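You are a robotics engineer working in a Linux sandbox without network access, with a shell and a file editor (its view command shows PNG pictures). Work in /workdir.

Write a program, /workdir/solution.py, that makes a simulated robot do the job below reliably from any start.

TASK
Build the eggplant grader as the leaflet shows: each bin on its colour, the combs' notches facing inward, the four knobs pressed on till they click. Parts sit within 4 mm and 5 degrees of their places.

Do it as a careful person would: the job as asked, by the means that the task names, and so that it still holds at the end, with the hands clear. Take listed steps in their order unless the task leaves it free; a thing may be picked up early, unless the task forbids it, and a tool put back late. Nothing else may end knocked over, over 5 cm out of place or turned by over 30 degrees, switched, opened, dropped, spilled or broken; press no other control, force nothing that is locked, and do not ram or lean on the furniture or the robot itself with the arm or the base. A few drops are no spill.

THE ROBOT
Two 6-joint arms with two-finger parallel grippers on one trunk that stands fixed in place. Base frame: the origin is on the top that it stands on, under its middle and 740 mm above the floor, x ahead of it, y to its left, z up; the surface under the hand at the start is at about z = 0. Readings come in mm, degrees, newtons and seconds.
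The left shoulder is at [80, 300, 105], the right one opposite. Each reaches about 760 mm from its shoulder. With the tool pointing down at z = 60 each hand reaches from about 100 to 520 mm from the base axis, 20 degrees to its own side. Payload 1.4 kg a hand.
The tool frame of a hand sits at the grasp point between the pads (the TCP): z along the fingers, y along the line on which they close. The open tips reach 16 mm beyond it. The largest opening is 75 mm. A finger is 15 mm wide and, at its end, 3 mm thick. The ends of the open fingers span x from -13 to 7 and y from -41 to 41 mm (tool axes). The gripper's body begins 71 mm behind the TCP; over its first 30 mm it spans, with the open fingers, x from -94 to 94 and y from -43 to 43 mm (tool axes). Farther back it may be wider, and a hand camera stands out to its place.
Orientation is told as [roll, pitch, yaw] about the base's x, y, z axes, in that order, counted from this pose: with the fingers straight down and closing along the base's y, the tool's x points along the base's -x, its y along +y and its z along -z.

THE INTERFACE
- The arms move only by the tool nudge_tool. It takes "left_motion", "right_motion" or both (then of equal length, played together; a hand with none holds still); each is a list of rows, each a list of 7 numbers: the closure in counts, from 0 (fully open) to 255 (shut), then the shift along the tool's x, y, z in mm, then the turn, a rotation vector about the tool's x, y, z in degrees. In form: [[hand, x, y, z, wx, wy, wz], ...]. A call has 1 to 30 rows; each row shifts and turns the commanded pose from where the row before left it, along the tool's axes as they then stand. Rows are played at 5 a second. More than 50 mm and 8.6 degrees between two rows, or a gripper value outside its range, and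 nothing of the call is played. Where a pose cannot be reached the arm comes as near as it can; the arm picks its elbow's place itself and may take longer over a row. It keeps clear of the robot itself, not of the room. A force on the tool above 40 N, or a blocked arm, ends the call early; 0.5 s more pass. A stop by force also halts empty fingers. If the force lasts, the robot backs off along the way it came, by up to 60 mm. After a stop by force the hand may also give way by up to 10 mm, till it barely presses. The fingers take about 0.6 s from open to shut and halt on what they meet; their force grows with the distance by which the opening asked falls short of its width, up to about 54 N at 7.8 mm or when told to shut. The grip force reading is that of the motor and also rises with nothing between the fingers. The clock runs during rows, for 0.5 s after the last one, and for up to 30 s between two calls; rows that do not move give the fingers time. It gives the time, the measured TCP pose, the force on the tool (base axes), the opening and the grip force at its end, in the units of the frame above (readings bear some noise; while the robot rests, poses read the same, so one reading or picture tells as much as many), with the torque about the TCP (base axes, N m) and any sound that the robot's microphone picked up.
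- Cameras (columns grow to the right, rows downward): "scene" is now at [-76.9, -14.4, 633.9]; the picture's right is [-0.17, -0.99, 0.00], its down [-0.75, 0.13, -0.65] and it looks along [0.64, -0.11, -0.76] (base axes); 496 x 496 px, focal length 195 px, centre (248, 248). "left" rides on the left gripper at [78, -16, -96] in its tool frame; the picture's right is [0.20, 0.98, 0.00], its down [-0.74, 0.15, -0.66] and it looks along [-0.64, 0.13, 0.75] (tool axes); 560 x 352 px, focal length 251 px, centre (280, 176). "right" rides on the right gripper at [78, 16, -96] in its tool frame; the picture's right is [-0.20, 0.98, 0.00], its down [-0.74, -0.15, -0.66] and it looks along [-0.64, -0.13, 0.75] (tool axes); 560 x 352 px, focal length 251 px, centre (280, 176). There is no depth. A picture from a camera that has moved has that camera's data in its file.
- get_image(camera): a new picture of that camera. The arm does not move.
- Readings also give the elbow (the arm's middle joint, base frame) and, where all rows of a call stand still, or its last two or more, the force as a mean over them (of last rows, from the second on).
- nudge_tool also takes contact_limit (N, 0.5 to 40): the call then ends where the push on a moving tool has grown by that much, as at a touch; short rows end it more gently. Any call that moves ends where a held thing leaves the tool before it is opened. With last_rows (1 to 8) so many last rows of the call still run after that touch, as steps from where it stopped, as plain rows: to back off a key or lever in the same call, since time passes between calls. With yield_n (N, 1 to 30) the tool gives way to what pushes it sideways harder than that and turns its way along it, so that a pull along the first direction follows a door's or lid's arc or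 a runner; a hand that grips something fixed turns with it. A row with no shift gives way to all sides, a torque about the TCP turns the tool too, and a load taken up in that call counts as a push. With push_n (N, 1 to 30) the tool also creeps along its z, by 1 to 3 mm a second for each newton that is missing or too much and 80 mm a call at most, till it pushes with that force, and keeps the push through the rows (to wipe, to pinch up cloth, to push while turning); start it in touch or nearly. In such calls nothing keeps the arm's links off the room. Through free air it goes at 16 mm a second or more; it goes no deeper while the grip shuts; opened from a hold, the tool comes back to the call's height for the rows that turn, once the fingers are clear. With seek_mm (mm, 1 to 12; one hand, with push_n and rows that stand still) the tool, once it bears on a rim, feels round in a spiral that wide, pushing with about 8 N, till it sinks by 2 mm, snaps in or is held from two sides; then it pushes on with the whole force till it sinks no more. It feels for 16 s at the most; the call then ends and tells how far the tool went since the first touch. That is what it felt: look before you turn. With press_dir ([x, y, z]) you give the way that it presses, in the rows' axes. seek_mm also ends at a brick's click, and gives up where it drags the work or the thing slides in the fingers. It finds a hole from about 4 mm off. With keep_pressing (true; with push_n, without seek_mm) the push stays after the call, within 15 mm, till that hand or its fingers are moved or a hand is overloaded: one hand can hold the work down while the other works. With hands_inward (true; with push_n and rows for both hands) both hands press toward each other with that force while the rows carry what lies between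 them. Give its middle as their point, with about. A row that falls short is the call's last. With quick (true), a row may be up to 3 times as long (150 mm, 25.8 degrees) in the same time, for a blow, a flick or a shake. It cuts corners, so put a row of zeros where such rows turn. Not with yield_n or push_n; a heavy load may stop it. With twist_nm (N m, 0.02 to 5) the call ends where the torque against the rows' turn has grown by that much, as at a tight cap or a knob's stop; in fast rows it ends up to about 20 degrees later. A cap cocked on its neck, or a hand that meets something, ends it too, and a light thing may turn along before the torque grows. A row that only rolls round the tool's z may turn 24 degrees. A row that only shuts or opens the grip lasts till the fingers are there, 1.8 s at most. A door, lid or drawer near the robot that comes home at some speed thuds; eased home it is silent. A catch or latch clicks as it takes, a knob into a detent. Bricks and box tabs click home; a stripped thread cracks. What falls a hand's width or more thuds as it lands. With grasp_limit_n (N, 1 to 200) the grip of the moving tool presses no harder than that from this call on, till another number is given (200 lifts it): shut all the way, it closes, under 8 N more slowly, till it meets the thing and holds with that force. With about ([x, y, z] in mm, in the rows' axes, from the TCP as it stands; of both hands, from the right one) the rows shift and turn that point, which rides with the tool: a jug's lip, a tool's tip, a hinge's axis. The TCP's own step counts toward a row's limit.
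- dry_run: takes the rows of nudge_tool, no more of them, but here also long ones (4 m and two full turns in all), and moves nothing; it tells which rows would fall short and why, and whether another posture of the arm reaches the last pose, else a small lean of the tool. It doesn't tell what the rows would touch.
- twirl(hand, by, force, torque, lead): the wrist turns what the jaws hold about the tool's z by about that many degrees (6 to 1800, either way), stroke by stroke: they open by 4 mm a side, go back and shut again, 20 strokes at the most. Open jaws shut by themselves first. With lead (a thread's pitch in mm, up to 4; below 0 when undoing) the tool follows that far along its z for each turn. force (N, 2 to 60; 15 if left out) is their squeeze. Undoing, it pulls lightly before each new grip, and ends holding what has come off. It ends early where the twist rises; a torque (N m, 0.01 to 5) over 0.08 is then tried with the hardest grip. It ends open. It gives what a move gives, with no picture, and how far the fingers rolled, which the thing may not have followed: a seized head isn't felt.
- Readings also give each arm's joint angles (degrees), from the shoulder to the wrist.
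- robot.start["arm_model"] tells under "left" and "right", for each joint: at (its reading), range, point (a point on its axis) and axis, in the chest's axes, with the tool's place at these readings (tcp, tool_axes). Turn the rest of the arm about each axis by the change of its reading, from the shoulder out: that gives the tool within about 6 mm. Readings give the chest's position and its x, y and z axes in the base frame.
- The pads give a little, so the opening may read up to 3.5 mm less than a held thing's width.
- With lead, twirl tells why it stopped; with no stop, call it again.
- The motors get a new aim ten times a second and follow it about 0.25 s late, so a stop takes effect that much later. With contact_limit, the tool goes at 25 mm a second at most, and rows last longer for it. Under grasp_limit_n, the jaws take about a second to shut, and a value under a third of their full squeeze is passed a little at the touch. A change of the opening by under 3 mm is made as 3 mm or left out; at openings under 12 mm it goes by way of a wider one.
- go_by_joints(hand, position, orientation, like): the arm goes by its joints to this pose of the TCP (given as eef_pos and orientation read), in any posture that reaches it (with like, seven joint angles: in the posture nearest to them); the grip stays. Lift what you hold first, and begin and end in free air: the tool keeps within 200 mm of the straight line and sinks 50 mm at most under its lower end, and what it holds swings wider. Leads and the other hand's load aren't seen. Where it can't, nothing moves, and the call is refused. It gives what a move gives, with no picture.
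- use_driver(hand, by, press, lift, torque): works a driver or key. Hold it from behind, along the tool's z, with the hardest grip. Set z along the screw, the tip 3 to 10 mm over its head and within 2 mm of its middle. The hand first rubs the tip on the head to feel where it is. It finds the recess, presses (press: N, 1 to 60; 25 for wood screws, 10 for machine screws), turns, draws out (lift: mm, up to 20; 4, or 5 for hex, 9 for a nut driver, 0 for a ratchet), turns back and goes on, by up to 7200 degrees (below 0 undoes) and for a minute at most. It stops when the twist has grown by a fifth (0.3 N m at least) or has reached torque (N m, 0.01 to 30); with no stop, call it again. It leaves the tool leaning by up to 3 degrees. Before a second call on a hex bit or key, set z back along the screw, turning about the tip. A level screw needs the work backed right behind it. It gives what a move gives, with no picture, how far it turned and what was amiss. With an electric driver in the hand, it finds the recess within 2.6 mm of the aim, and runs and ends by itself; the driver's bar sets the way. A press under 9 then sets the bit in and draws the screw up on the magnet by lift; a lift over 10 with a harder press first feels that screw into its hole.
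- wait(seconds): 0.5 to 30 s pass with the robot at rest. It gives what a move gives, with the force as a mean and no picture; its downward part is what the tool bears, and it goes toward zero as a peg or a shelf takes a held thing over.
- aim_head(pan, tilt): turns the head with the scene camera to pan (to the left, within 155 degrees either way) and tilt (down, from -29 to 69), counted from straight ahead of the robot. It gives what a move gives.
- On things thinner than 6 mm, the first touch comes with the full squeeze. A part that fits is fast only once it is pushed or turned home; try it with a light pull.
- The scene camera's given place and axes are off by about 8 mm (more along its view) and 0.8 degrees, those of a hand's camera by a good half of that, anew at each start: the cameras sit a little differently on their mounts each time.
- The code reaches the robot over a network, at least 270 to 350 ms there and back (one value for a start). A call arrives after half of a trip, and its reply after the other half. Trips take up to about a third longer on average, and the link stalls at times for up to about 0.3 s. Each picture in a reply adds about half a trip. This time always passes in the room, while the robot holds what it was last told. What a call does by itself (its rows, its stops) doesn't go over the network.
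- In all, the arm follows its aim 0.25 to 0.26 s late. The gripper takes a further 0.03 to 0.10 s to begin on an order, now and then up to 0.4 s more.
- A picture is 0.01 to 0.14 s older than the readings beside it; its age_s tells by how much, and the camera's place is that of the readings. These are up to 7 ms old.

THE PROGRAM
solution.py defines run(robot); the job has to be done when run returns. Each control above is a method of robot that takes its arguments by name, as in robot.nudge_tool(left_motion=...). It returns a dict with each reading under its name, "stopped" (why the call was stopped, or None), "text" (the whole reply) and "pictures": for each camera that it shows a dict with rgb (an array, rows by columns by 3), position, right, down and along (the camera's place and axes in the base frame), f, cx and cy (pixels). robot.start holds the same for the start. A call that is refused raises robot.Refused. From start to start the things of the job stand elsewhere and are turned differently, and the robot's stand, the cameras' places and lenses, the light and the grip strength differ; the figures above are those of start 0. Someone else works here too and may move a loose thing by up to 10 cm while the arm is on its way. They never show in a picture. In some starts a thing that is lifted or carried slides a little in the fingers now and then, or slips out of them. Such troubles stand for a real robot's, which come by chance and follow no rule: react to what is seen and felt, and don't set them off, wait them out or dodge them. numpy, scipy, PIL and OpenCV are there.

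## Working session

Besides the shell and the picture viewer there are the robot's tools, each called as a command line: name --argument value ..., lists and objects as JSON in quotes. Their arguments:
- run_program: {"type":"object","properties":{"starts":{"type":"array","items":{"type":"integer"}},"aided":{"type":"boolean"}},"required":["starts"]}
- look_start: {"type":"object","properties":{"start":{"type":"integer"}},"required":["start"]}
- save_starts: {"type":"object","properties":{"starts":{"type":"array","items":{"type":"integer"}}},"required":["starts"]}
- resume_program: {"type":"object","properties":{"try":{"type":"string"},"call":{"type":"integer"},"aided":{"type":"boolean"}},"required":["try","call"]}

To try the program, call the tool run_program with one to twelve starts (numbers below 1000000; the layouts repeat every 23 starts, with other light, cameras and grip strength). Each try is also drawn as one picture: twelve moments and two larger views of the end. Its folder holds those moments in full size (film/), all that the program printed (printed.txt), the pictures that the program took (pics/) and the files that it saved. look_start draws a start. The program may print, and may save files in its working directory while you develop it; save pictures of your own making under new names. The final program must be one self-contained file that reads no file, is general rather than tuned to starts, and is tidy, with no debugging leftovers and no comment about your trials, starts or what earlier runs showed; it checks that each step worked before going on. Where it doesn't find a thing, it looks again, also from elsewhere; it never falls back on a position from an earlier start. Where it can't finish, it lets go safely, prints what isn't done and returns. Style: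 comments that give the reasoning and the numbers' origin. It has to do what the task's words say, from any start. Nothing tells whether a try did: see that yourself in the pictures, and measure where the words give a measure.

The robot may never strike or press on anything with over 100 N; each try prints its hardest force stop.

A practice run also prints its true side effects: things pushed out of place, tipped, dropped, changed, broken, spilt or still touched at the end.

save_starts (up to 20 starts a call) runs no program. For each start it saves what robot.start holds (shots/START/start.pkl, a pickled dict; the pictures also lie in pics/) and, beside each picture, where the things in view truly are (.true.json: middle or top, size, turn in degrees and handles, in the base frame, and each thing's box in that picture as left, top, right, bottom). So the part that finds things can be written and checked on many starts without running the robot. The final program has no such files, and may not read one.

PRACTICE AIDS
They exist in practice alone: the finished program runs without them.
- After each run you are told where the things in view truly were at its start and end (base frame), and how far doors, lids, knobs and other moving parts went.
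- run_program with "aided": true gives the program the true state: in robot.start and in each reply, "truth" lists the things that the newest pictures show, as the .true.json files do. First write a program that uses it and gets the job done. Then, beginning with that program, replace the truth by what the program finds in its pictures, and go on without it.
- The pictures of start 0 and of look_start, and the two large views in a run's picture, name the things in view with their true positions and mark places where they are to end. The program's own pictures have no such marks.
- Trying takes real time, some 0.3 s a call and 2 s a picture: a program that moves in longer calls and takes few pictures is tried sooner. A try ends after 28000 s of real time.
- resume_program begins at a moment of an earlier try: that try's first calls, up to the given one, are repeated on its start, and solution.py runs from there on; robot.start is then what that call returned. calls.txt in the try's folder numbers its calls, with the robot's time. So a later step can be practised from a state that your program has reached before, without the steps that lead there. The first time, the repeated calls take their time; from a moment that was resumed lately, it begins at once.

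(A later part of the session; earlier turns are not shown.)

```bash
cd /workdir && cat dev/p80_survey.py dev/p65_grips.py
```

```text
# ---------------------------------------------------------------------------
# Getting about, and finding out where everything is
# ---------------------------------------------------------------------------

def parked(arm, outward):
    """The rest pose, swung outward by so many degrees."""
    return np.r_[outward * np.sign(ARM_AXIS[arm.name][1]), REST[1:]]


class Scout:
    """Moves the arms through free air and looks for things."""

    def __init__(self, world, planner):
        self.world, self.planner = world, planner
        self.swings = cycle((65, -25, 30))

    def floor(self):
        """Height up to which things may stand that are not yet found, or that someone has moved."""
        return max([35.0] + [t.shape.high[2] + 10 for t in self.world.things if not t.found()])

    def travel(self, arm, goal):
        for _ in range(4):
            corners = self.planner.route(arm, goal, self.floor()) or self._with_room(arm, goal)
            if not corners:
                raise Mishap(f"no free way for the {arm.name} arm")
            if arm.run_through(corners):
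                return
        raise Mishap(f"the {arm.name} arm is blocked")

    def _with_room(self, arm, goal):
        """The route to a goal after the other arm has made way, or None."""
        other, route = self.world.other(arm), partial(self.planner.route, floor=self.floor())
        for outward in () if other.held else (0, 35, 70):
            with other.imagined_at(parked(other, outward)):
                helps = route(arm, goal)
            aside = helps and route(other, parked(other, outward))
            if aside and other.run_through(aside):
                return route(arm, goal)
        return None

    def rest(self, arm):
        if np.abs(arm.joints() - REST)[1:].max() > 4 and not self.visit(arm, [parked(arm, a) for a in (0, 35, 70)]):
            raise Mishap(f"the {arm.name} arm cannot be drawn in")

    def swing(self, outward):
        """Swing both arms outward at rest, where they are too high up to meet anything."""
        for arm in self.world.arms:
            self.rest(arm)
        for arm in self.world.arms:
            arm.run_through([parked(arm, outward)])

    def visit(self, arm, views):
        """Go to the first of these views that there is a way to; false if there is none."""
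        for q in views[:4]:
            with suppress(Mishap):
                self.travel(arm, q)
                return True
        return False

    def find_missing(self, eye, least):
        """Search the eye's picture for all that is not yet found; true if nothing is missing then."""
        world = self.world
        for thing in world.things:
            if not thing.parent and not thing.found():
                world.find(eye, thing, least=least)
        return len(world.known()) == len(world.things)

    def overview(self, least):
        """Look over the table with the scene camera, with the arms swung this way and that."""
        for _ in range(3):
            self.swing(next(self.swings))
            self.world.look(self.world.head)
            if self.find_missing(self.world.head, least):
                break
        self.swing(0)

    def tune(self, arm, base):
        """Learn how the camera sits on the hand, and from looks at the base how the arm errs."""
        world, planner = self.world, self.planner
        for opening in (FULL_OPENING, 15, 45):
            arm.open_to(opening)
            world.sight_fingers(arm)
        good = 0
        for _ in range(6):
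            # At first the hand may be some centimetres from where it is read.
            target, floor = base.pose()[:3, 3], max(self.floor(), 110 if good else 150)
            if good:
                views = planner.views(arm, target, (300, 420), floor=floor)
                views = views[np.argsort(-np.linalg.norm(views[:8] - arm.joints(), axis=1))]
            else:
                views = planner.best_views(arm, [target], (300, 420), base, [((0, 0, 0), None)], floor=floor)
            if self.visit(arm, views):
                world.snap(arm)
                good += world.align(arm, base) > GOOD_SHARE
            if good == 3:
                return self.rest(arm)
        raise Mishap(f"the {arm.name} hand's camera does not show the base")

    def nearest_first(self, point):
        return sorted(self.world.arms, key=lambda arm: np.linalg.norm(ARM_AXIS[arm.name] - point))

    def look_at(self, point, thing=None, unlike=(), floor=60):
        """Take a picture of a point on the table, or a thing there, from close by.  Gives the arm used."""
        floor = max(self.floor(), floor)
        for arm in self.nearest_first(point):
            self.rest(self.world.other(arm))
            if thing:
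                ends = [(end, None) for end in (thing.shape.low, thing.shape.high)]
                views = self.planner.best_views(arm, [point], (200, 340), thing, ends, unlike=unlike, floor=floor)
            else:
                views = sorted(self.planner.views(arm, point, (200, 340), unlike, floor=floor)[:12],
                               key=lambda q: np.linalg.norm((fk(arm.name, q) @ arm.lens())[:2, 3] - point[:2]))
            if self.visit(arm, views):
                self.world.look(arm)
                return arm
        return None

    def confirm(self, thing):
        """Check from close by what was found from afar; forget it if it is not there."""
        world = self.world
        for _ in range(2):
            family = world.family(thing)
            main = family[len(family) // 2]
            arm = self.look_at(main.middle(), main)
            if not arm:
                continue
            for other in world.known():
                if not other.parent and not other.confirmed:
                    other.confirmed = world.verify(arm, other)
            self.find_missing(arm, 0.7)
            if thing.confirmed:
                return
        thing.forget()
        world.decoys.append((thing.name, thing.last_pose[:2, 3]))

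    def locate(self, part):
        """Find a part within some 200 mm of where it was lost, however it lies.  False if it is not there.

        The best guess so far is looked at from ever other sides, till two pictures in a row leave it unchanged.
        """
        world, shape, last = self.world, part.shape, part.last_pose
        faces = rot("z", yaw_of(last)) @ part.faces          # no fall turns a comb's pockets round
        centre = apply(last, shape.middle()) * [1, 1, 0]
        spots = cycle([centre] * 3 + list(ring(centre, 140, 5)))
        angle = np.degrees(5 / np.linalg.norm(shape.high - shape.low))
        world.at_work, glimpses, proofs = [], [], 0
        for count in range(16):
            guess, spot = (part.pose(), part.middle()) if part.found() else (last, next(spots))
            eye = self.look_at(spot, part.found() and part, [g.camera[:3, 3] for g in glimpses[-2:]], floor=100)
            guessed, seen = part.found(), part.seen
            part.forget()
            glimpses = glimpses[-4:] + [Glimpse(world, eye, shape)] if eye else glimpses[1:]
            if not eye or len(glimpses) < 2:
                continue
            centres = world.random.choice([centre, spot], 30000) + 45 * world.random.standard_t(3, (30000, 3))
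            T, score = best_pose(glimpses, shape, faces, np.r_[[guess] * 20, lying(shape, faces, centres, world.random)], world.random)
            unchanged = guessed and gap(T, guess)[0] < 5
            proofs = (proofs + 1) * (unchanged and seen)
            if score > UNSEEN_MARK + 0.07 and (seen or not unchanged):
                part.put(None, T, spread(2, 1.5, min(angle, 2), angle))
            if proofs > 1 and score > max(0.55 - 0.03 * count, 0.3):      # a plain view scores 0.5 and more
                world.study(eye)
                part.confirmed = part.fallen = True
                return True
        part.forget()
        return False

    def find_again(self, thing):
        """Look for a thing that seems to be gone: once more at its place, then around it, then everywhere."""
        if thing.found():
            self.world.at_work = [thing]
            self.look_at(thing.middle(), thing)
            if not thing.missed:
                return
        if thing.root().missed:
            thing = thing.root()
        for _ in range(2):
            thing.forget()
            if isinstance(thing, Part) and self.locate(thing):
                return
            self.overview(0.6)
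            self.survey()
            if not isinstance(thing, Part):        # the survey takes everything to stand upright on the table
                return

    def survey(self):
        """Find everything that is not yet found, and confirm it.  The longer that takes, the less will do."""
        world = self.world
        spots = [np.array([x, y, 0.0]) for y in (-480, 330, -220, 60) for x in (200, 480)]
        searches = 0
        for _ in range(5 * len(spots) + len(world.things)):
            doubtful = [t for t in world.known() if not t.parent and not t.confirmed]
            if doubtful:
                self.confirm(doubtful[0])
                continue
            if len(world.known()) == len(world.things):
                return
            searches += 1
            least = max(0.66 - 0.015 * searches, 0.5)
            if searches % 5 == 0:
                self.overview(least)
            else:
                spots = spots[1:] + spots[:1]
                arm = self.look_at(spots[-1])
                if arm:
                    self.find_missing(arm, least)
        raise Mishap("not found: " + ", ".join(t.name for t in world.things if not t.found()))


# ---------------------------------------------------------------------------
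# How the parts may be held, and where they belong
# ---------------------------------------------------------------------------

BACK_OFF = 45.0              # a hand comes and goes this far along its fingers
LEANS = np.arange(-52.5, 53, 7.5)
HALF_TURN = flat(0, 0, 180)


def backed(T, distance=BACK_OFF):
    return T @ pose((0, 0, -distance))


def raised(T, height):
    return T + height * (pose(UP) - np.eye(4))


class Grips:
    """The tool poses, in a part's axes, at which it can be pinched, each with a cost."""

    def __init__(self, shape, pinches, width, wide, weight, alike=(np.eye(4), HALF_TURN)):
        """pinches: (point, direction of closing, that of the fingers, cost); wide: the opening to come with;
        weight: in N, as the arm feels it; alike: the turns that leave the part looking the same."""
        self.width, self.wide, self.weight, self.alike = width, wide, weight, np.array(alike)
        self.loose = max(width + 8, 13.0)         # smaller openings are reached by way of a wider one
        poses, costs = [], []
        for point, across, along, cost in pinches:
            for y in (across, -across):
                for lean in LEANS:
                    z = rot(y, lean) @ along
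                    poses.append(pose(point - PINCH * z, np.c_[np.cross(y, z), y, z]))
                    costs.append(cost + (lean / 45) ** 2)
        poses, room = np.array(poses), np.inf
        for hand in HANDS:
            balls = hand_balls(hand, wide)
            for back in (0, 15, 30):
                far = shape.distance(placed(backed(poses, back), balls), balls[:, 3] + 12)
                room = np.minimum(room, (far - 1.15 * balls[:, 3]).min(1))
        self.poses = poses[room > 2.5]
        self.costs = (costs + ramp(room, 6, 2.5))[room > 2.5]
        corners = shape.hull()
        edges = [dotted([a, b], 10) for a in corners for b in corners if (b > a).sum() == 1 and (b >= a).all()]
        self.outline = np.unique(np.concatenate(edges), axis=0)


def from_above(point, R, cost):
    """A pinch whose fingers close along R's x and point against its z."""
    return np.array(point, float), R[:, 0], -R[:, 2], cost


def bin_grips(shape):
    """By a wall, which slopes by 2 degrees: the gap between two bins is too narrow for a finger."""
    pinches = []
    for k in (-1, 1):
        pinches += [from_above((k * 26.35, y, 30), rot("y", 2 * k), abs(y) / 40) for y in (-30, -15, 0, 15, 30)]
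        pinches += [from_above((x, k * 73.8, 30), rot("x", -2.4 * k) @ rot("z", 90), 2.0) for x in (-10, 0, 10)]
    return Grips(shape, pinches, 3.0, 24.0, 0.5)


def comb_grips(shape, colour):
    """Below the pockets; the farther from the middle, the more its weight twists it in the fingers."""
    pinches = [from_above((0, y, COMB_TOP[colour] - 21), np.eye(3), (y / 28) ** 2) for y in range(-50, 51, 10)]
    return Grips(shape, pinches, 16.0, 34.0, COMB_TOP[colour] / 44, [np.eye(4)])


def rod_grips(shape):
    """Near the middle; with the very tips only if it lies on the table or close to another."""
    pinches = [from_above(rot("y", roll) @ (0, y, z), rot("y", roll), (y / 25) ** 2 + (roll / 45) ** 2 + z)
               for y in range(-60, 61, 15) for z, step in ((0, 10), (3.5, 40), (5, 20)) for roll in range(-40, 41, step)]
    return Grips(shape, pinches, 2 * ROD_RADIUS, 22.0, 0.6,
                 [pose(R=rot("z", end) @ rot("y", roll)) for end in (0, 180) for roll in range(-80, 81, 10)])


def keeper_grips(shape):
    pinches = [from_above((0, y, z), np.eye(3), (y / 40) ** 2 + (z - 8.5) / 4)
               for y in range(-60, 61, 15) for z in (8.5, 10, 11.5)]
    pinches += [from_above((5, y, KEEPER_HEIGHT / 2), rot("y", 90), 3 + (y / 40) ** 2) for y in range(-60, 61, 30)]      # toppled
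    return Grips(shape, pinches, 16.0, 34.0, 0.4)


def knob_grips(shape):
    pinches = [from_above(z * UP, rot("z", yaw), (z - 9) / 4) for yaw in range(0, 180, 15) for z in (9, 10.5, 12)]
    pinches += [from_above((x, 0, 9), rot("y", 90) @ rot("z", 90), 3 + x / 2) for x in (1.5, 3)]      # toppled
    return Grips(shape, pinches, 2 * KNOB_RADIUS, 36.0, 0.0, [flat(0, 0, yaw) for yaw in range(0, 360, 15)])


# The part's ends (across, along, up; from their places) before and after one of them goes in,
# and how far off (across, along) that end may be for it.
Stage = namedtuple("Stage", "hover sunk window")


class Seat:
    """Where a part belongs: a pose in its parent's axes."""

    TOLERANCE, TILT = 3.3, 3.5   # the task's 4 mm and 5 degrees, less what the pictures may be off

    def __init__(self, parts, parent, T, depth, ends, window=(1.0, 1.0), slide=0.0, lift=None, clicks=False):
        """parts: those that may go here; depth: how far a part sinks after it can first touch;
        ends: [(point of the part, what takes it)]; slide: how far short of its stop the first end may go in;
        lift: height at which it is in the open; clicks: whether it has to be pressed home."""
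        self.parts, self.part = parts, None
        self.falls = False           # whether a part is let go before it rests
        self.parent, self.T, self.depth, self.ends, self.clicks = parent, T, depth, ends, clicks
        self.window, self.slide, self.lift = np.array(window), slide, lift or depth + 20
        self.roomy = min(window) > 2 and not slide

    def points(self):
        return np.array([point for point, _ in self.ends], float)

    def takers(self):
        return list(dict.fromkeys(taker for _, taker in self.ends if taker))

    def relative(self):
        return self.T

    def pose(self):
        return self.parent.pose() @ self.relative() if self.parent else self.relative()

    def _axes(self):
        """Level axes: across, along (from the first end to the last) and up."""
        along = unit(self.pose()[:3, 1] * [1, 1, 0]) * (-1 if self.ends[0][0][1] > 0 else 1)
        return np.c_[np.cross(along, UP), along, UP]

    def miss(self, T):
        """How far from their places the ends are with the part at T."""
        return (apply(T, self.points()) - apply(self.pose(), self.points())) @ self._axes()

    def missed_by(self, miss):
        """The part's pose at which its ends are that far from their places."""
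        T = self.pose()
        ends = apply(T, self.points())
        to = ends + miss @ self._axes().T
        R = turn(np.degrees(np.cross(unit(ends[-1] - ends[0]), unit(to[-1] - to[0])))) @ T[:3, :3]
        return pose(to[0] - R @ self.points()[0], R)

    def stages(self):
        """A long part goes in one end first, so that only one thing at a time has to be hit.

        Where it can, that end enters short of its stop and then slides up against it, which frees
        the other end lengthwise; the sides then guide it down like the blades of scissors.
        """
        def at(slide, heights, lowest):
            return np.array([(0, slide, max(self.depth + height, lowest)) for height in heights[:len(self.ends)]])

        if self.roomy:
            return [Stage(at(0, (2, 2), 0.5), at(0, (-5, -5), 0.5), self.window)]
        first = Stage(at(self.slide, (2, 11), 0.5), at(self.slide, (-6, 3), -0.5), self.window)
        if self.slide:
            beyond = -0.8 * self.slide             # the soft wrist makes a newton or less of this
            return [first, Stage(at(beyond, (-6.5, 3), 0.5), at(beyond, (-11, -9), -0.5), self.window)]
        return [first, Stage(at(0, (-7, 2), 0.5), at(0, (-12, -6), -0.5), self.window)][:len(self.ends)]

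    def holds(self, T):
        """Whether a part at T is in it: on a rim it would be higher by the whole depth, or tilted."""
        miss = min((self.miss(T @ turned) for turned in (np.eye(4), HALF_TURN)), key=np.linalg.norm)
        return (np.hypot(*miss[:, :2].T).max() < self.TOLERANCE and np.abs(miss[:, 2]).max() < max(0.6 * self.depth, 3.0)
                and T[:3, 2] @ self.pose()[:3, 2] > np.cos(np.radians(self.TILT)))

    def ends_in(self, T):
        """How many of the ends, from the first on, have gone in with the part at T."""
        return int(np.cumprod(self.miss(T)[:, 2] < max(self.depth - 2.4, 3.0)).sum())


class RodSeat(Seat):
    """Between a pocket of the tall comb and the one across from it, wherever the combs stand."""

    TOLERANCE, TILT = 6.5, 180   # half a pocket: once in, a rod has less play than pictures of it have scatter

    def __init__(self, rods, base, combs, number):
        # A rod is round, so it finds its pocket from some millimetres off.
        ends = [((0, -ROD_HALF, 0), combs[0]), ((0, ROD_HALF, 0), combs[1])]
        super().__init__(rods, base, None, POCKET_DEPTH, ends, (3.0, 4.0), 4.5)
        self.pockets = [(comb, (POCKET_BACK, k * POCKETS[comb.colour][number], COMB_TOP[comb.colour] - POCKET_DEPTH + ROD_RADIUS))
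                        for comb, k in zip(combs, (1, -1))]

    def relative(self):
        a, b = (apply(comb.relative(), pocket) for comb, pocket in self.pockets)
        along = unit(b - a)
        across = unit(np.cross(along, UP))
        return pose((a + b) / 2, np.c_[across, along, np.cross(across, along)])


class Hunt:
    """Where an opening may truly be, given the spots at which a part has failed to go in."""

    SPOTS = np.mgrid[-3:3.1:0.25, -3:3.1:0.25].reshape(2, -1).T

    def __init__(self, window):
        self.window = window
        self.odds = (1 + (self.SPOTS ** 2).sum(1)) ** -2.5      # pictures place it within a millimetre, mostly

    def _hits(self, landings):
        return np.exp(-0.7 * cdist(landings / self.window, self.SPOTS / self.window) ** 3)

    def aim(self):
        return self.SPOTS[(self._hits(self.SPOTS) @ self.odds).argmax()]

    def failed(self, landing):
        self.odds = self.odds * (1 - 0.9 * self._hits(landing[None])[0])
```

```bash
cd /workdir && cat dev/p50_arm.py; cat dev/debug.py dev/x_all.py dev/x_stress.py dev/t_plan.py
```

```text
# ---------------------------------------------------------------------------
# An arm: where its tool truly is, and how to get it somewhere
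# ---------------------------------------------------------------------------

# The true joint angles differ from the read ones (degrees; from pictures of a known board) by
JOINT_OFFSET = [2.0, 2.0, 2.0, 3.0, 2.5, 3.0]        # a fixed amount,
SAG = np.array([0, 0.06, 0.16, 0.15, 0.4, 0.4])      # this much for each N m of weight,
DRIFT = np.array([0.15, 0.15, 0.2, 0.25, 0.2, 0.25])  # a rest that changes with the posture,
PLAY = np.array([0.12, 0.03, 0.03, 0.04, 0.06, 0.08])  # and backlash, anew after each move.
LINK_MASSES = (1.4, 1.0, 0.5, 0.9)                   # kg: upper arm, forearm, wrist, hand
FRICTION_LAG = [0.2, 0.35, 0.35, 0.4, 0.3, 0.3]      # degrees that a joint trails its command
MOST_LEAD = np.array([0.5, 0.6, 0.7, 1.0, 0.8, 1.0])  # degrees that may be learnt on top of that
STIFFNESS = np.radians([80, 80, 80, 10, 10, 10])     # N m a degree, from pressing on the table
PUSH_STEP = 2.5                                      # N a row: the joints keep pace with each other
SLIP = np.array([1, 0.1, 1, 0.2, 1, 0.2])            # a held thing slides along the pads (tool axes)
PIVOT = np.array([0.2, 0.05, 0.2, 0.2, 1.5, 0.2])    # but a light touch only turns it between them


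class Mishap(Exception):
    """A step did not go as planned."""


def weight_moments(hand, q):
    """Moment of the arm's own weight about each joint (N m)."""
    T, points, axes = chain(hand, q)
    centres = [points[1:3].mean(0), points[2:4].mean(0), points[3], apply(T, (-44, 0, -110))]
    moments = np.zeros(6)
    for centre, mass, last in zip(centres, LINK_MASSES, (1, 2, 3, 5)):
        about = np.cross(centre - points, -9.81e-3 * mass * UP)
        moments[:last + 1] += (about * axes).sum(1)[:last + 1]
    return moments


class Arm:
    """Joint angles are the true ones unless they are called read."""

    def __init__(self, robot, belief, hand, on_reply):
        self.robot, self.belief, self.name, self.on_reply = robot, belief, hand, on_reply
        self.picture = Picture(robot.start["pictures"][hand])
        self.command = read_pose(robot.start, hand)
        self.command_known = False
        self.given_mount = inv(self.command) @ self.picture.camera
        self.read = read_joints(robot.start, hand)
        self.closure = 0
        self.held, self.held_width = None, 0.0
        self.offset = belief.add(JOINT_OFFSET)
        self.sag = belief.add(0.6 * SAG + 0.03)
        self.foot = belief.add([4, 4, 5, 0.8, 0.8, 0])
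        self.drift = belief.add(DRIFT)
        self.play = belief.add(PLAY)
        self.tool = belief.add([0.7, 0.7, 1.5, 0.15, 0.15, 0.15])
        self.mount = belief.add([3, 3, 6, 0.5, 0.5, 0.5])        # as the interface tells
        self.lead = np.zeros(6)                                  # what the command needs on top
        self.lag = np.array(FRICTION_LAG)
        self.lift = self.lifting = 0.0                           # upward force of the fingers: wanted, commanded
        self.note(robot.start)

    # --- where it is

    def note(self, reading):
        self._note_pose(read_pose(reading, self.name), read_joints(reading, self.name))
        self.width = reading[self.name + "_width"]
        self.force = np.array(reading[self.name + "_wrist_force"], float)

    def note_picture(self, picture):
        self.picture = picture
        self._note_pose(picture.camera @ inv(self.given_mount), self.read)

    def _note_pose(self, T, otherwise):
        read = ik(self.name, T)                                  # finer than the angles' own reading
        if np.isnan(read).any():
            read = otherwise
        moved = np.abs(read - self.read).max()
        if moved > 0.2:
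            self.belief.fade(self.drift, np.exp(-(moved / 40) ** 1.5), DRIFT)
            self.belief.fade(self.play, np.exp(-moved), PLAY)
            if self.held:
                self.held.loosen(SLIP * min(0.08 + 0.02 * moved, 0.6))
        self.read, self.moments = read, weight_moments(self.name, read)

    def error(self, x, moments):
        return x[self.offset] + x[self.drift] + x[self.play] + (SAG + x[self.sag]) * moments

    def joints(self, x=None):
        return self.read + self.error(self.belief.x if x is None else x, self.moments)

    def flange(self, x=None):
        return twist((self.belief.x if x is None else x)[self.tool])

    def root(self, x=None):
        axis = pose(ARM_AXIS[self.name])
        return axis @ twist((self.belief.x if x is None else x)[self.foot]) @ inv(axis)

    def pose(self, x=None):
        return self.root(x) @ fk(self.name, self.joints(x)) @ self.flange(x)

    def chain(self, q):
        """As chain(), with all that is known about this arm."""
        root, (T, points, axes) = self.root(), chain(self.name, q)
        return root @ T @ self.flange(), apply(root, points), axes @ root[:3, :3].T

    def lens(self, x=None):
        """The camera in the tool's axes."""
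        return self.given_mount @ twist((self.belief.x if x is None else x)[self.mount])

    def camera(self, x=None):
        return self.pose(x) @ self.lens(x)

    def used(self):
        return np.r_[self.offset, self.sag, self.foot, self.drift, self.play, self.tool, self.mount]

    def shake(self, share=1.0):
        self.belief.loosen(self.drift, share * DRIFT)

    def solve(self, T):
        return ik(self.name, inv(self.root()) @ T @ inv(self.flange()))

    def gripping(self):
        return self.width > self.held_width / 2

    def opening(self):
        return round(4 * float(self.width)) / 4

    @contextmanager
    def imagined_at(self, q):
        """For as long as this lasts, believe that the joints are at q."""
        read, self.read = self.read, self.read + q - self.joints()
        try:
            yield
        finally:
            self.read = read

    def balls(self):
        """Balls that cover the arm as it stands, in the base frame: links first, fingers last."""
        hand = hand_balls(self.name, self.opening())
        return np.r_[link_balls(*self.chain(self.joints())[1:]),
                     np.c_[apply(self.pose(), hand[:, :3]), hand[:, 3]]]

    # --- moving

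    def _send(self, rows, **options):
        """Play rows; false if they were cut short, when the command is where the tool stopped."""
        for first in range(0, len(rows), 30):
            reply = self.robot.nudge_tool(**{self.name + "_motion": rows[first:first + 30]}, **options)
            self.on_reply(reply)
            cut_short = reply["stopped"] or "out of reach" in reply["text"]
            if cut_short:
                self.command, self.command_known = read_pose(reply, self.name), False
            if self.held and not self.gripping():
                raise Mishap(f"the {self.held.name} slipped out")
            if cut_short:
                return False
        return True

    def _row(self, step=np.eye(4)):
        return [self.closure] + untwist(step).tolist()

    def _giving(self, q):
        """Degrees by which the joints give under the force of the fingers."""
        T, points, axes = chain(self.name, q)
        return (np.cross(apply(T, PINCH * UP) - points, self.lifting * UP) * axes).sum(1) / 1000 / STIFFNESS

    def _follow(self, path, **options):
        """Lead the joints along a path, ahead of it by what friction and load hold them back."""
        rows, before = [], self.joints()
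        for q in path:
            read = q - self.error(self.belief.x, weight_moments(self.name, q))
            way = np.tanh((q - before) / 0.1)
            before = np.clip(before, q - 0.5, q + 0.5)
            self.lifting += np.clip(self.lift - self.lifting, -PUSH_STEP, PUSH_STEP)
            start, self.command = self.command, fk(self.name, read + self.lead + self.lag * way + self._giving(q))
            shift, angle = gap(start, self.command)
            count = int(max(shift / 45, angle / 8)) + 1          # a row may have 50 mm and 8.6 degrees
            poses = [blend(start, self.command, k / count) for k in range(count + 1)]
            rows += [self._row(inv(a) @ b) for a, b in zip(poses, poses[1:])]
        return self._send(rows + [self._row()] * 2, **options), read - self.read, way

    def _learn(self, short, way):
        """Free joints need under a degree.  If they seem to need more, the command is not what it is taken for:
        steps add up their rounding, and the robot cuts small ones short near its body without a word."""
        self.command_known &= np.abs(short).max() < 1.5 and (np.abs(self.lead + 0.45 * short) < MOST_LEAD).all()
        short = np.clip(short, -1, 1)
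        self.lead = np.clip(self.lead + 0.45 * short, -MOST_LEAD, MOST_LEAD)
        self.lag = np.clip(self.lag + 0.1 * short * way, 0.1, 0.5)

    def _fix_command(self):
        """Rows are steps from the command, so it has to be known; go_by_joints sets it outright."""
        T = fk(self.name, self.read + self._giving(self.read))
        angles = Rotation.from_matrix(T[:3, :3] @ DOWN).as_euler("xyz", degrees=True)
        with suppress(self.robot.Refused):
            self.on_reply(self.robot.go_by_joints(hand=self.name, position=T[:3, 3].tolist(), orientation=angles.tolist()))
            self.command, self.command_known, self.lead = T, True, np.zeros(6)

    def run_through(self, corners):
        """Go along straight lines in joint space, through free air.  False if it does not get there."""
        if not self.command_known:
            self._fix_command()
        path, start = [], self.joints()
        for end in corners:
            # Gently off and gently to rest, so that the arm doesn't cut corners or shake its load
            count = int(np.ceil(1.4 * max(sweep(self.name, start, end) / 36, np.abs(end - start).max() / 7)))
            shares = 0.5 - 0.5 * np.cos(np.pi * np.arange(1, count + 2) / (count + 1))
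            path += [start + s * (end - start) for s in shares]
            start = end
        done, short, way = self._follow(path)
        if done:
            self._learn(short, way)
        return done and np.abs(short).max() < 2

    def go(self, T, step=10.0, free=True, **options):
        """Take the tool straight to T, by step mm a row.  Unless free, it may be held back."""
        start = self.pose()
        shift, angle = gap(start, T)
        count = int(max(shift / step, angle * 4 / step, abs(self.lift - self.lifting) / PUSH_STEP)) + 1
        path = self.solve(np.array([blend(start, T, k / count) for k in range(1, count + 1)]))
        if joint_room(path).min() < -3:
            return False
        done, short, way = self._follow(path, **options)
        if done and free:
            self._learn(short, way)
        return done

    def settle(self, T, within, tries=4):
        """Go to T, and again while friction leaves the tool farther off than within.  Gives how far (mm)."""
        for _ in range(tries):
            done = self.go(T)
            shift, angle = gap(self.pose(), T)
            if not done or max(shift, 1.5 * angle) < within:
                break
        return shift

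    def open_to(self, opening):
        closure = int(round(255 * (1 - opening / FULL_OPENING)))
        if closure != self.closure:
            self.closure = closure
            self._send([self._row()] * 3)


def sweep(hand, a, b):
    """About how far the tool, or what it holds, goes between two sets of joint angles (mm)."""
    T = fk(hand, np.linspace(a, b, 6))
    return sum(shift + 1.5 * angle for shift, angle in map(gap, T, T[1:]))


# ===== development only =====
import pickle, time, os, traceback
np.set_printoptions(precision=1, suppress=True, linewidth=200)
exec(open('/workdir/dev/draw.py').read())
DBG = dict(n=0, calls=0, t0=time.time(), pics=0)
def log(*a):
    print('[%d p%d %.0fs]' % (DBG['calls'], DBG['n'], time.time() - DBG['t0']), *a, file=DBG.setdefault('f', open('log.txt', 'a')), flush=True)
def state(w):
    own = w.things + w.arms
    return dict(x=w.belief.x.copy(), P=w.belief.P.copy(),
                things=[(own.index(t.parent) if t.parent else None, t.anchor, t.confirmed, t.missed) for t in w.things], viewpoints=[list(t.viewpoints) for t in w.things], at_work=[own.index(t) for t in w.at_work],
                arms=[dict({k: np.copy(getattr(a, k)) for k in ('read', 'moments', 'lead', 'lag', 'command', 'given_mount')}, lift=a.lift, lifting=a.lifting, held_width=a.held_width, width=a.width, closure=a.closure,
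                           command_known=a.command_known, held=own.index(a.held) if a.held else None) for a in w.arms], head=w.head.picture.camera)
def set_state(w, s):
    own = w.things + w.arms
    w.belief.x, w.belief.P = s['x'].copy(), s['P'].copy()
    for t, (p, a, c, m) in zip(w.things, s['things']):
        t.parent, t.anchor, t.confirmed, t.missed = (None if p is None else own[p]), a, c, m
    for t, v in zip(w.things, s.get('viewpoints', [[]] * 99)): t.viewpoints = list(v)
    w.at_work = [own[i] for i in s.get('at_work', [])]
    for a, d in zip(w.arms, s['arms']):
        for k, v in d.items(): setattr(a, k, v)
        a.held = None if d['held'] is None else own[d['held']]
    w.head.picture.camera = s['head']
def begin(robot, resume=None):
    '''resume: (run folder name, calls)'''
    spy = Spy(robot)
    if resume:
        d = '/workdir/runs/' + resume[0]
        spy.start = pickle.load(open(d + '/start.pkl' if os.path.exists(d + '/start.pkl') else '/workdir/shots/%s/start.pkl' % d.split('start')[1], 'rb'))
    pickle.dump({k: v for k, v in spy.start.items()}, open('start.pkl', 'wb'))
    job = Job(spy)
    if resume:
        f = d + ('/after_%03d.pkl' % resume[1] if len(resume) == 2 else '/snap/%03d_after.pkl' % resume[2])
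        set_state(job.world, pickle.load(open(f, 'rb'))); DBG['calls'] = resume[1]
    pickle.dump(state(job.world), open('first.pkl', 'wb')); DBG['world'] = job.world
    return job
def checkpoint(w):
    pickle.dump(state(w), open('after_%03d.pkl' % DBG['calls'], 'wb'))
class Spy:
    def __init__(s, r): s.r = r; s.start = r.start; s.Refused = r.Refused
    def __getattr__(s, name):
        def call(**k):
            DBG['calls'] += 1
            r = getattr(s.r, name)(**k); DBG['last'] = r
            if r.get('stopped') or 'out of reach' in r['text'] or 'heard' in r['text']: log('CALL', name, r.get('stopped'), ' | '.join(l for l in r['text'].split('\n') if not l.startswith(('left_', 'right_', 'chest', 'head', 't:', 'left j', 'right j')))[:400])
            return r
        return call
def wrap_method(cls, name, after=None, before=None):
    f = getattr(cls, name)
    def g(self, *a, **k):
        if before: before(self, *a, **k)
        r = f(self, *a, **k)
        if after: after(self, r, *a, **k)
        return r
    setattr(cls, name, g)
def _snap(w, r, eye):
    DBG['n'] += 1
    os.makedirs('snap', exist_ok=True)
    d = DBG['last']['pictures'][eye.name]
    pickle.dump(dict(state=state(w), eye=eye.name, pic=d, calls=DBG['calls'], truth=DBG['last'].get('truth')), open('snap/%03d.pkl' % DBG['n'], 'wb'))
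def _after(w, eye):
    pickle.dump(state(w), open('snap/%03d_after.pkl' % DBG['n'], 'wb'))
def short(t): return t.name.replace(' ', '')[:7]
TRUE_NAME = {'bin': 'size bin', 'comb': ('tall comb', 'short comb'), 'rod': 'grading rod', 'bar': 'keeper bar', 'knob': 'push knob'}
def versus(w, part, truth):
    '''true middle in the base's axes, estimate minus truth'''
    if isinstance(truth, dict): truth = truth.get('things')
    for t in truth or []:
        if t['name'] == 'grader base': DBG['base'] = t
    if not truth or 'base' not in DBG or not part.found(): return ''
    B = flat(*DBG['base']['centre'][:2], DBG['base']['yaw']); mine = inv(w.things[1].pose()) @ part.pose()
    mid = apply(mine, (part.shape.low + part.shape.high) / 2)
    c = [(np.linalg.norm(apply(inv(B), t['centre']) - mid), i) for i, t in enumerate(truth) if t['name'] in TRUE_NAME[part.name.split()[-1]]]
    if not c or min(c)[0] > 40: return ''
    t = truth[min(c)[1]]; true = apply(inv(B), t['centre'])
    zs = apply(mine, part.shape.hull())[:, 2]
    return 'TRUE %s z%s tilt %s | est-true %s z %.1f %.1f' % (true, t['foot_top_z'], t['tilt'], mid - true, zs.min(), zs.max())
def _study(w, r, eye):
    for a in w.arms:
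        if a.held: DBG['part'] = a.held
    v = versus(w, DBG['part'], DBG['last'].get('truth')) if 'part' in DBG else ''
    if v: log('        ', v)
    _after(w, eye); log('  look', eye.name, ' '.join(short(t) for t in w.things if t.seen), 'MISSED ' + ' '.join(short(t) for t in w.things if t.missed) if any(t.missed for t in w.things) else '')
def _find(w, r, eye, t, *a, **k):
    _after(w, eye)
    if r: log('  found', t.name, eye.name, '%.2f' % r, t.pose()[:3, 3], '%.0f' % yaw_of(t.pose()))
if not globals().get('OFFLINE'):
    wrap_method(World, 'snap', _snap)
    wrap_method(World, 'study', _study)
    wrap_method(World, 'find', _find)
    wrap_method(World, 'sight_fingers', lambda w, r, arm: (_after(w, arm), log('  fingers', arm.name, r, w.belief.x[arm.mount])))
    wrap_method(World, 'align', lambda w, r, eye, t: (_after(w, eye), log('  align', eye.name, '%.2f' % r, w.belief.x[eye.offset], t.pose()[:3, 3])))
    _bp = best_pose
    def best_pose(gl, shape, *a):
        T, score = _bp(gl, shape, *a)
        log('  guess %.2f' % score, np.array([100 * g.score(T[None], 1.6)[0] for g in gl]).astype(int), apply(T, shape.middle()), 'yaw %.0f' % yaw_of(T), 'up', 10 * T[2, :3])
        return T, score
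    def _located(s, r, part):
        _after(s.world, None); log(' LOCATED' if r else ' NOT LOCATED', part.name, versus(s.world, part, DBG['last'].get('truth')))
    wrap_method(Scout, 'locate', _located, before=lambda s, part: log(' locate', part.name, part.last_pose[:3, 3]))
    wrap_method(World, 'verify', lambda w, r, eye, t: r and (_after(w, eye), log('  confirmed', t.name, t.pose()[:3, 3], '%.0f' % yaw_of(t.pose()))))
    wrap_method(Planner, 'route', lambda p, r, arm, goal, *a, **k: log('  route', arm.name, None if r is None else len(r), fk(arm.name, goal)[:3, 3]))
    wrap_method(Mishap, '__init__', lambda e, r, *a: log('MISHAP', *a))
def tool_info(T):
    return 'lean %.0f' % np.degrees(np.arccos(-T[2, 2]))
def _go(a, r, T, **k):
    d = difference(a.pose(), T)
    log('    go', a.name, r, 'err', d, 'F', a.force, 'w %.1f' % a.width)
def _ends_in(s, r, T):
    log('   ENDS IN', r, s.miss(T).ravel())
if not globals().get('OFFLINE'):
    wrap_method(Fitter, 'install', before=lambda f, part, seat: log('INSTALL', part.name, part.pose()[:3, 3], '->', seat.pose()[:3, 3]))
    wrap_method(Planner, 'move', lambda p, r, part, seat, *a: log(' move', None if not r else '%s cost %.1f %s %s grasp %s %s' % (r.arm.name, r.cost, 'direct' if r.seat is seat else 'via %s' % r.seat.T[:2, 3], tool_info(part.pose() @ r.grasp), apply(r.grasp, PINCH * UP), tool_info(r.seat.pose() @ r.alike @ r.grasp))))
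    wrap_method(Arm, 'go', _go)
    wrap_method(Seat, 'ends_in', _ends_in)
    wrap_method(Fitter, '_hover', lambda f, r, part, arm, seat, end, miss, eye: log('   hover', end, 'aim', miss[end], 'is', seat.miss(part.pose()).ravel()))
    wrap_method(Fitter, '_take_hold', before=lambda f, arm, part, move: log('  held width %.1f' % arm.width, untwist(inv(arm.pose()) @ part.pose() @ move.grasp)))
    wrap_method(World, 'verdict', lambda w, r, eye, part, seat: r and log(' verdict' if r > 0 else ' AGAINST', eye.name, part.name, versus(w, part, DBG['last'].get('truth'))))
    wrap_method(Fitter, 'inspect', lambda f, r, seats, *a: log(' SITS', [bool(s.part) for s in seats]))
    wrap_method(Fitter, 'install', lambda f, r, part, seat: pickle.dump(state(f.world), open('after_%03d.pkl' % DBG['calls'], 'wb')))
# ----- event recorder: everything that changes the belief, so that runs can be replayed offline
EVENTS = []
def _ref(w, v):
    own = w.things + w.arms + [w.head, w]
    for i, o in enumerate(own):
        if v is o: return ('@', i)
    if isinstance(v, Move): return ('@move', _ref(w, v.arm), v.grasp, v.alike)
    if isinstance(v, list) and v and isinstance(v[0], Thing): return ('@list', [_ref(w, t) for t in v])
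    if isinstance(v, dict): return {k: x for k, x in v.items() if k not in ('pictures', 'truth', 'text')}
    if isinstance(v, Fitter): return ('@fitter',)
    if isinstance(v, Seat): return None
    return v
def _deref(job, v):
    w = job.world
    if isinstance(v, tuple) and v and isinstance(v[0], str):
        if v[0] == '@': return (w.things + w.arms + [w.head, w])[v[1]]
        if v[0] == '@move': return Move(0, _deref(job, v[1]), v[2], v[3], None)
        if v[0] == '@list': return [_deref(job, t) for t in v[1]]
        if v[0] == '@fitter': return job.fitter
    return v
def record(cls, name):
    f = getattr(cls, name)
    def g(self, *a, **k):
        w = DBG.get('world')
        if w and not DBG.get('depth'):
            EVENTS.append(dict(name=name, args=[_ref(w, v) for v in (self,) + a], kw={n: _ref(w, v) for n, v in k.items()}, calls=DBG['calls'], n=DBG['n'],
                               held=[_ref(w, x.held) for x in w.arms], at_work=[_ref(w, t) for t in w.at_work],
                               found=[t.anchor is not None for t in w.things], confirmed=[t.confirmed for t in w.things]))
        DBG['depth'] = DBG.get('depth', 0) + 1
        try: return f(self, *a, **k)
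        finally: DBG['depth'] -= 1
    setattr(cls, name, g)
if not globals().get('OFFLINE'):
    for c, names in ((World, 'note snap study find verify verdict align sight_fingers'), (Fitter, '_take_hold'), (Thing, 'put attach loosen rests_at forget')):
        for name in names.split(): record(c, name)
def save_events():
    pickle.dump(EVENTS, open('events.pkl', 'wb'))

def shifted(T, d): return pose(T[:3, 3] + d, T[:3, :3])
def tool_pose(p, yaw=0.0, lean=0.0, roll=0.0): return pose(p, rot("z", yaw) @ rot("y", -lean) @ rot("x", roll) @ DOWN)
RESUME = None
def run(robot):
    job = begin(robot, RESUME)
    log('T0', time.time())
    try:
        if not RESUME:
            job.prepare()
            checkpoint(job.world)
        else:
            fill = job.fill
            def fill_rest(seats):
                for seat in seats:
                    for part in seat.parts:
                        if not seat.part and part not in DBG.setdefault('taken', []) and part.parent is seat.parent and seat.holds(part.pose()):
                            seat.part = part; DBG['taken'].append(part)
                fill(seats)
            job.fill = fill_rest
        job.build()
        for arm in job.world.arms: job.scout.rest(arm)
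        print('DONE', end=' ')
    except Exception:
        print(traceback.format_exc()[-300:]); log(traceback.format_exc())
    save_events()
    print('calls', DBG['calls'], 'pics', DBG['n'], 'clicks', job.world.clicks, '%.0fs' % (time.time() - DBG['t0']))

# the whole job, with parts let fall on purpose (practice of the recovery)
CHANCE = {'bin': 0.2, 'comb': 0.2, 'rod': 0.4, 'bar': 0.5, 'knob': 0.4}
def run(robot):
    job = begin(robot)
    w, scout, planner, fitter = job.world, job.scout, job.planner, job.fitter
    rnd = np.random.default_rng(int(time.time() * 1000) % 100000)
    approach, done = fitter._approach, set()
    def dropping(part, arm, seat):
        if part in done or rnd.random() > CHANCE[part.name.split()[-1]]:
            done.add(part)
            return approach(part, arm, seat)
        done.add(part)
        if rnd.random() < (0.7 if 'comb' in part.name else 0.3):
            how = 'lift'
            arm.held = None; arm.open_to(part.grips.wide)
        else:
            above = fitter._tool_for(part, seat, np.array([[0, 0, seat.depth + 2.0]]))
            corners = planner.route(arm, arm.solve(planner.way_out(arm, above, 16)), scout.floor()) or [arm.joints()]
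            share = rnd.uniform(0.1, 0.25 if 'comb' in part.name else 0.7); how = 'travel %.2f' % share
            end = arm.joints() + share * (corners[0] - arm.joints())
            count = max(int(sweep(arm.name, arm.joints(), end) / 25), 1) + 3
            n, row = [0], arm._row
            def late(step=np.eye(4)):
                n[0] += 1
                if n[0] >= count - 2: arm.closure = int(round(255 * (1 - part.grips.wide / FULL_OPENING)))
                return row(step)
            arm._row, arm.held = late, None
            arm._follow(np.linspace(arm.joints(), end, count + 1)[1:])
            del arm._row
        arm.held = part; arm.held_width = 999
        log('DROP', part.name, how, part.pose()[:3, 3])
        raise Mishap('dropped the %s (%s)' % (part.name, how))
    fitter._approach = dropping
    try:
        job.prepare(); checkpoint(w)
        job.build()
        for arm in w.arms: scout.rest(arm)
        print('DONE', end=' ')
    except Exception:
        print(traceback.format_exc()[-200:]); log(traceback.format_exc())
    save_events()
    print('calls', DBG['calls'], 'pics', DBG['n'], 'clicks', w.clicks, '%.0fs' % (time.time() - DBG['t0']))
# t_plan.py layouts...: plan the whole job on true layouts, teleporting
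exec(open('/workdir/dev/load.py').read())
exec(compile(open('/workdir/dev/sim.py').read(),'sim.py','exec'))
def tele(arm,corners): arm.read=np.array(corners[-1]);return True
Arm.run_through=tele
def plan(n,seed=0):
    j=true_layout(n);w=j.world;w.random=j.planner.random=np.random.default_rng(seed);out=[];t0=time.time()
    for t in w.things: t.confirmed=True
    for a in w.arms: a.read=REST.copy()
    for make in (j.bin_seats,j.comb_seats,j.rod_seats,j.keeper_seats,j.knob_seats):
        seats=make()
        for _ in range(14):
            if all(s.part for s in seats): break
            part,seat=j.next_step(seats);m=j.planner.move(part,seat)
            if not m: out.append('NOWAY %s%s'%(short(part),part.pose()[:2,3].round()));part.failures.append(None);continue
            arm=m.arm;T0=part.pose()
            try:
                j.scout.rest(w.other(arm));arm.width=part.grips.wide
                j.scout.travel(arm,arm.solve(backed(T0@m.grasp)))
                arm.read=arm.solve(T0@m.grasp);part.attach(arm,inv(m.alike));arm.held=part;arm.width=part.grips.width
                arm.read=arm.solve(j.planner.way_out(arm,arm.pose(),30))
                above=j.fitter._tool_for(part,m.seat,m.seat.stages()[0].hover[:1]*[0,0,1])
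                j.scout.travel(arm,arm.solve(j.planner.way_out(arm,above,16)))
            except Mishap as e:
                out.append('NOROUTE%s %s%s'%('(held)' if arm.held else '',short(part),T0[:2,3].round()));part.failures.append(m);arm.held=None;part.put(None,T0,np.zeros(6));arm.read=REST.copy();continue
            arm.held=None;part.put(m.seat.parent,m.seat.relative(),np.zeros(6));arm.width=part.grips.loose
            arm.read=arm.solve(j.planner.way_out(arm,backed(part.pose()@m.alike@m.grasp,30),0))
            if m.seat is seat: seat.part=part
            if m.seat is not seat or m.cost>5: out.append('%s %s%.1f'%(short(part),'via' if m.seat is not seat else '',m.cost))
        else: out.append('FAILED');break
    print(n,'%.0fs'%(time.time()-t0),'; '.join(out),flush=True)
if __name__=='__main__':
    for n in sys.argv[1:]: plan(int(n))
```

```bash
cd /workdir && cat dev/load.py | head -60; cat dev/sim.py | head -80; cat dev/ed.py; cat build.sh
```

```text
import glob,pickle,json,sys,time
for f in sorted(glob.glob('/workdir/dev/p[0-9]*.py')): exec(compile(open(f).read(),f,'exec'))
OFFLINE=True;exec(open('/workdir/dev/debug.py').read())
np.set_printoptions(precision=2,suppress=True,linewidth=190)
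class Fake:
    class Refused(Exception): pass
    def __init__(s,n): s.start=pickle.load(open(f'/workdir/shots/{n}/start.pkl','rb'))
def truth(n):
    out={}
    for c in ('scene','left','right'):
        for t in json.load(open(f'/workdir/shots/{n}/pics/000_{c}.true.json'))['things']: out[t['name'],tuple(t['centre'])]=t
    return list(out.values())
def run_dir(r): return glob.glob('/workdir/runs/%03d_start%s'%(int(str(r).split('_')[0]),str(r).split('_')[1] if '_' in str(r) else '*'))[0] if not str(r).startswith('/') else r
_J={}
def snap(r,n,after=True):
    """job, eye as they were at picture n of run r"""
    d=run_dir(r);s=pickle.load(open(d+'/snap/%03d.pkl'%n,'rb'))
    if 'j' not in _J: _J['j']=Job(Fake(0))
    j=_J['j'];w=j.world
    f=d+'/snap/%03d_after.pkl'%n
    st=pickle.load(open(f,'rb')) if after and os.path.exists(f) else s['state']
    eye=w.head if s['eye']=='scene' else w.arms[HANDS.index(s['eye'])];eye.picture=Picture(s['pic']);set_state(w,st)
    return j,eye
# offline stand-in for the robot: kinematics + own renderer, no physics.  exec after load.py
COL={'table':(125,128,126),'wood':(150,112,70),'yellow':(190,160,30),'orange':(190,90,30),'red':(170,40,45),'blue':(35,85,170),'green':(35,110,55),'white':(215,212,205),'black':(50,50,52),'steel':(220,222,222),'brown':(70,55,40),'robot':(20,20,22)}
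COLS=np.array([COL[p] for p in PAINTS],float)
def true_layout(n):
    j=Job(Fake(n));w=j.world
    if os.path.exists(f'/workdir/layouts/{n%23}.pkl'):
        s=pickle.load(open(f'/workdir/layouts/{n%23}.pkl','rb'));own=w.things
        for t,T in zip(w.things,s): t.parent=None;t.anchor=T
        return j
    T=truth(n);get=lambda name:[t for t in T if t['name']==name]
    P=lambda t,d=0,z=0:flat(*t['centre'][:2],t['yaw']+d,z);Z=np.zeros(6)
    w.find(w.head,w.things[0]);w.belief.P*=0
    j.base.put(None,P(get('grader base')[0]),Z)
    for b,t in zip(j.bins,get('size bin')): b.put(None,P(t,0 if 0 else 0)@flat(0,0,0),Z)
    a,b=get('tall comb')[0],get('short comb')[0];c=(np.array(a['centre'])+b['centre'])/2;d=np.array(b['centre'])-a['centre']
    j.combs[0].parent.put(None,flat(c[0],c[1],np.degrees(np.arctan2(d[1],d[0]))),Z)
    r=np.array([t['centre'] for t in get('grading rod')]);r=r[r[:,0].argsort()];d=unit(r[-1]-r[0]);c=r[0]+46.2*d
    j.rods[0].parent.put(None,flat(c[0],c[1],np.degrees(np.arctan2(d[1],d[0]))),Z)
    for b,t in zip(j.keepers,get('keeper bar')): b.put(None,P(t),Z)
    for b,t in zip(j.knobs,get('push knob')): b.put(None,P(t),Z)
    for t in w.things:
        if not t.found(): t.put(None,j.planner.free_spots(t,2000)[0].T,Z)
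    for t in w.things:
        if t.parent: t.attach(None)
    return j
class Sim:
    class Refused(Exception): pass
    def __init__(s,n,err=1.0):
        s.start=Fake(n).start;s.j=true_layout(n);s.w=s.j.world;s.rng=np.random.default_rng(n);s.head=s.start['pictures']['scene']
        for a in s.w.arms:
            s.w.belief.x[a.offset]=err*s.rng.normal(size=6)*1.5;s.w.belief.x[a.mount]=err*s.rng.normal(size=6)*[2,2,4,.4,.4,.4];a.cmd=read_pose(s.start,a.name)
        s.w.belief.x[s.w.head.mount]=err*s.rng.normal(size=6)*[5,5,7,.6,.6,.6];s.worst=99
    def arm(s,h): return s.w.arms[HANDS.index(h)]
    def reply(s,text=''):
        r={'stopped':None,'text':text+'heard: snap'*any(a.lift<-15 for a in DBG['world'].arms),'pictures':{}}
        for a in s.w.arms:
            T=fk(a.name,a.read);r[a.name+'_eef_pos']=T[:3,3];r[a.name+'_orientation']=Rotation.from_matrix(T[:3,:3]@DOWN).as_euler('xyz',degrees=True)
            r[a.name+'_joint angles']=np.zeros(7);r[a.name+'_width']=a.width;r[a.name+'_wrist_force']=[0,0,0]
        return r
    def step(s,a):
        q=ik(a.name,a.cmd)
        if np.isnan(q).any() or (q<Q_LOW).any() or (q>Q_HIGH).any(): a.cmd=fk(a.name,a.read);return False
        lag=np.array(FRICTION_LAG)+s.rng.normal(size=6)*0.05
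        a.read=np.clip(a.read,q-lag,q+lag);a.moments=weight_moments(a.name,a.read);return True
    def nudge_tool(s,left_motion=None,right_motion=None,**k):
        a=s.arm('left' if left_motion else 'right');rows=left_motion or right_motion;assert len(rows)<=30
        for row in rows:
            assert np.linalg.norm(row[1:4])<=50 and np.linalg.norm(row[4:])<=8.6 and 0<=row[0]<=255
            a.cmd=a.cmd@twist(np.array(row[1:]))
            if not s.step(a): return s.reply('out of reach')
            want=75*(1-row[0]/255)
            if a.held and want>a.held.grips.width: a.held.attach(None);a.held=None
            if not a.held and want<a.width-1:
                for t in s.w.things:
                    if hasattr(t,'grips') and want<t.grips.width and t.shape.distance(apply(inv(t.pose())@a.pose(),[(0,0,PINCH)]),9)[0]<2.5:
                        t.attach(a);a.held=t;break
            a.width=a.held.grips.width-1.5 if a.held else want
        return s.reply()
    def go_by_joints(s,hand,position,orientation):
        a=s.arm(hand);a.cmd=pose(position,Rotation.from_euler('xyz',orientation,degrees=True).as_matrix()@DOWN);s.step(a);return s.reply()
    def wait(s,seconds): return s.reply()
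    def get_image(s,camera):
        w=s.w;eye=w.head if camera=='scene' else s.arm(camera);p=eye.picture;C=eye.camera()
        rays=p.rays(np.stack(np.meshgrid(np.arange(p.width),np.arange(p.height)),-1)).reshape(-1,3)
        depth,paint,normal,owner=cast(list(zip(w._shapes(),inv(C)@w._poses())),rays)
        n=normal@C[:3,:3].T;n[owner<0]=UP
        rgb=COLS[paint]*(0.72+0.28*n[:,2]+0.1*n[:,0]+0.08*n[:,1])[:,None]
        hit=np.nonzero(owner==0)[0];L=apply(inv(w.things[0].pose())@C,rays[hit]*depth[hit,None])
        rgb[hit[(np.abs(wrap(L[:,1]-51,102))<35)&(np.abs(wrap(L[:,2]/.866-55,128))<25)&(L[:,2]<200)]]=(120,70,50)
        rgb=rgb.reshape(p.height,p.width,3).astype(np.float32)
        for b in w.blinds(eye):
            if b[2]>b[3]: cv2.fillConvexPoly(rgb,p.silhouette(b[:3]+0.8*b[3]*BALL_CORNERS),(30,30,30))
        rgb=(cv2.GaussianBlur(rgb,(0,0),0.8)+s.rng.normal(size=rgb.shape)*2).clip(0,255).astype(np.uint8)
        G=p.camera if camera=='scene' else fk(camera,eye.read)@eye.given_mount
        return {'text':'','stopped':None,'pictures':{camera:dict(rgb=rgb,position=G[:3,3],right=G[:3,0],down=G[:3,1],along=G[:3,2],f=p.f,cx=p.centre[0]+.5,cy=p.centre[1]+.5)}}
def sub(f, a, b, n=1):
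    f = f if '/' in f else __import__('glob').glob('/workdir/dev/%s*.py' % f)[0]
    s = open(f).read()
    assert s.count(a) >= 1, (f, a)
    open(f, 'w').write(s.replace(a, b) if n == 0 else s.replace(a, b, n))
def cut(f, start, end, new):
    f = __import__('glob').glob('/workdir/dev/%s*.py' % f)[0]
    s = open(f).read(); a = s.index(start); b = s.index(end, a) if end else len(s)
    open(f, 'w').write(s[:a] + new + s[b:])
#!/bin/bash
# build.sh            -> final solution.py;  build.sh x_name -> with debug layer and that experiment's run()
cd /workdir
if [ -z "$1" ]; then cat dev/p[0-9]*.py > solution.py; else cat dev/p[0-9]*.py dev/debug.py dev/$1.py > solution.py; fi
python3 -m py_compile solution.py && wc -l solution.py
```

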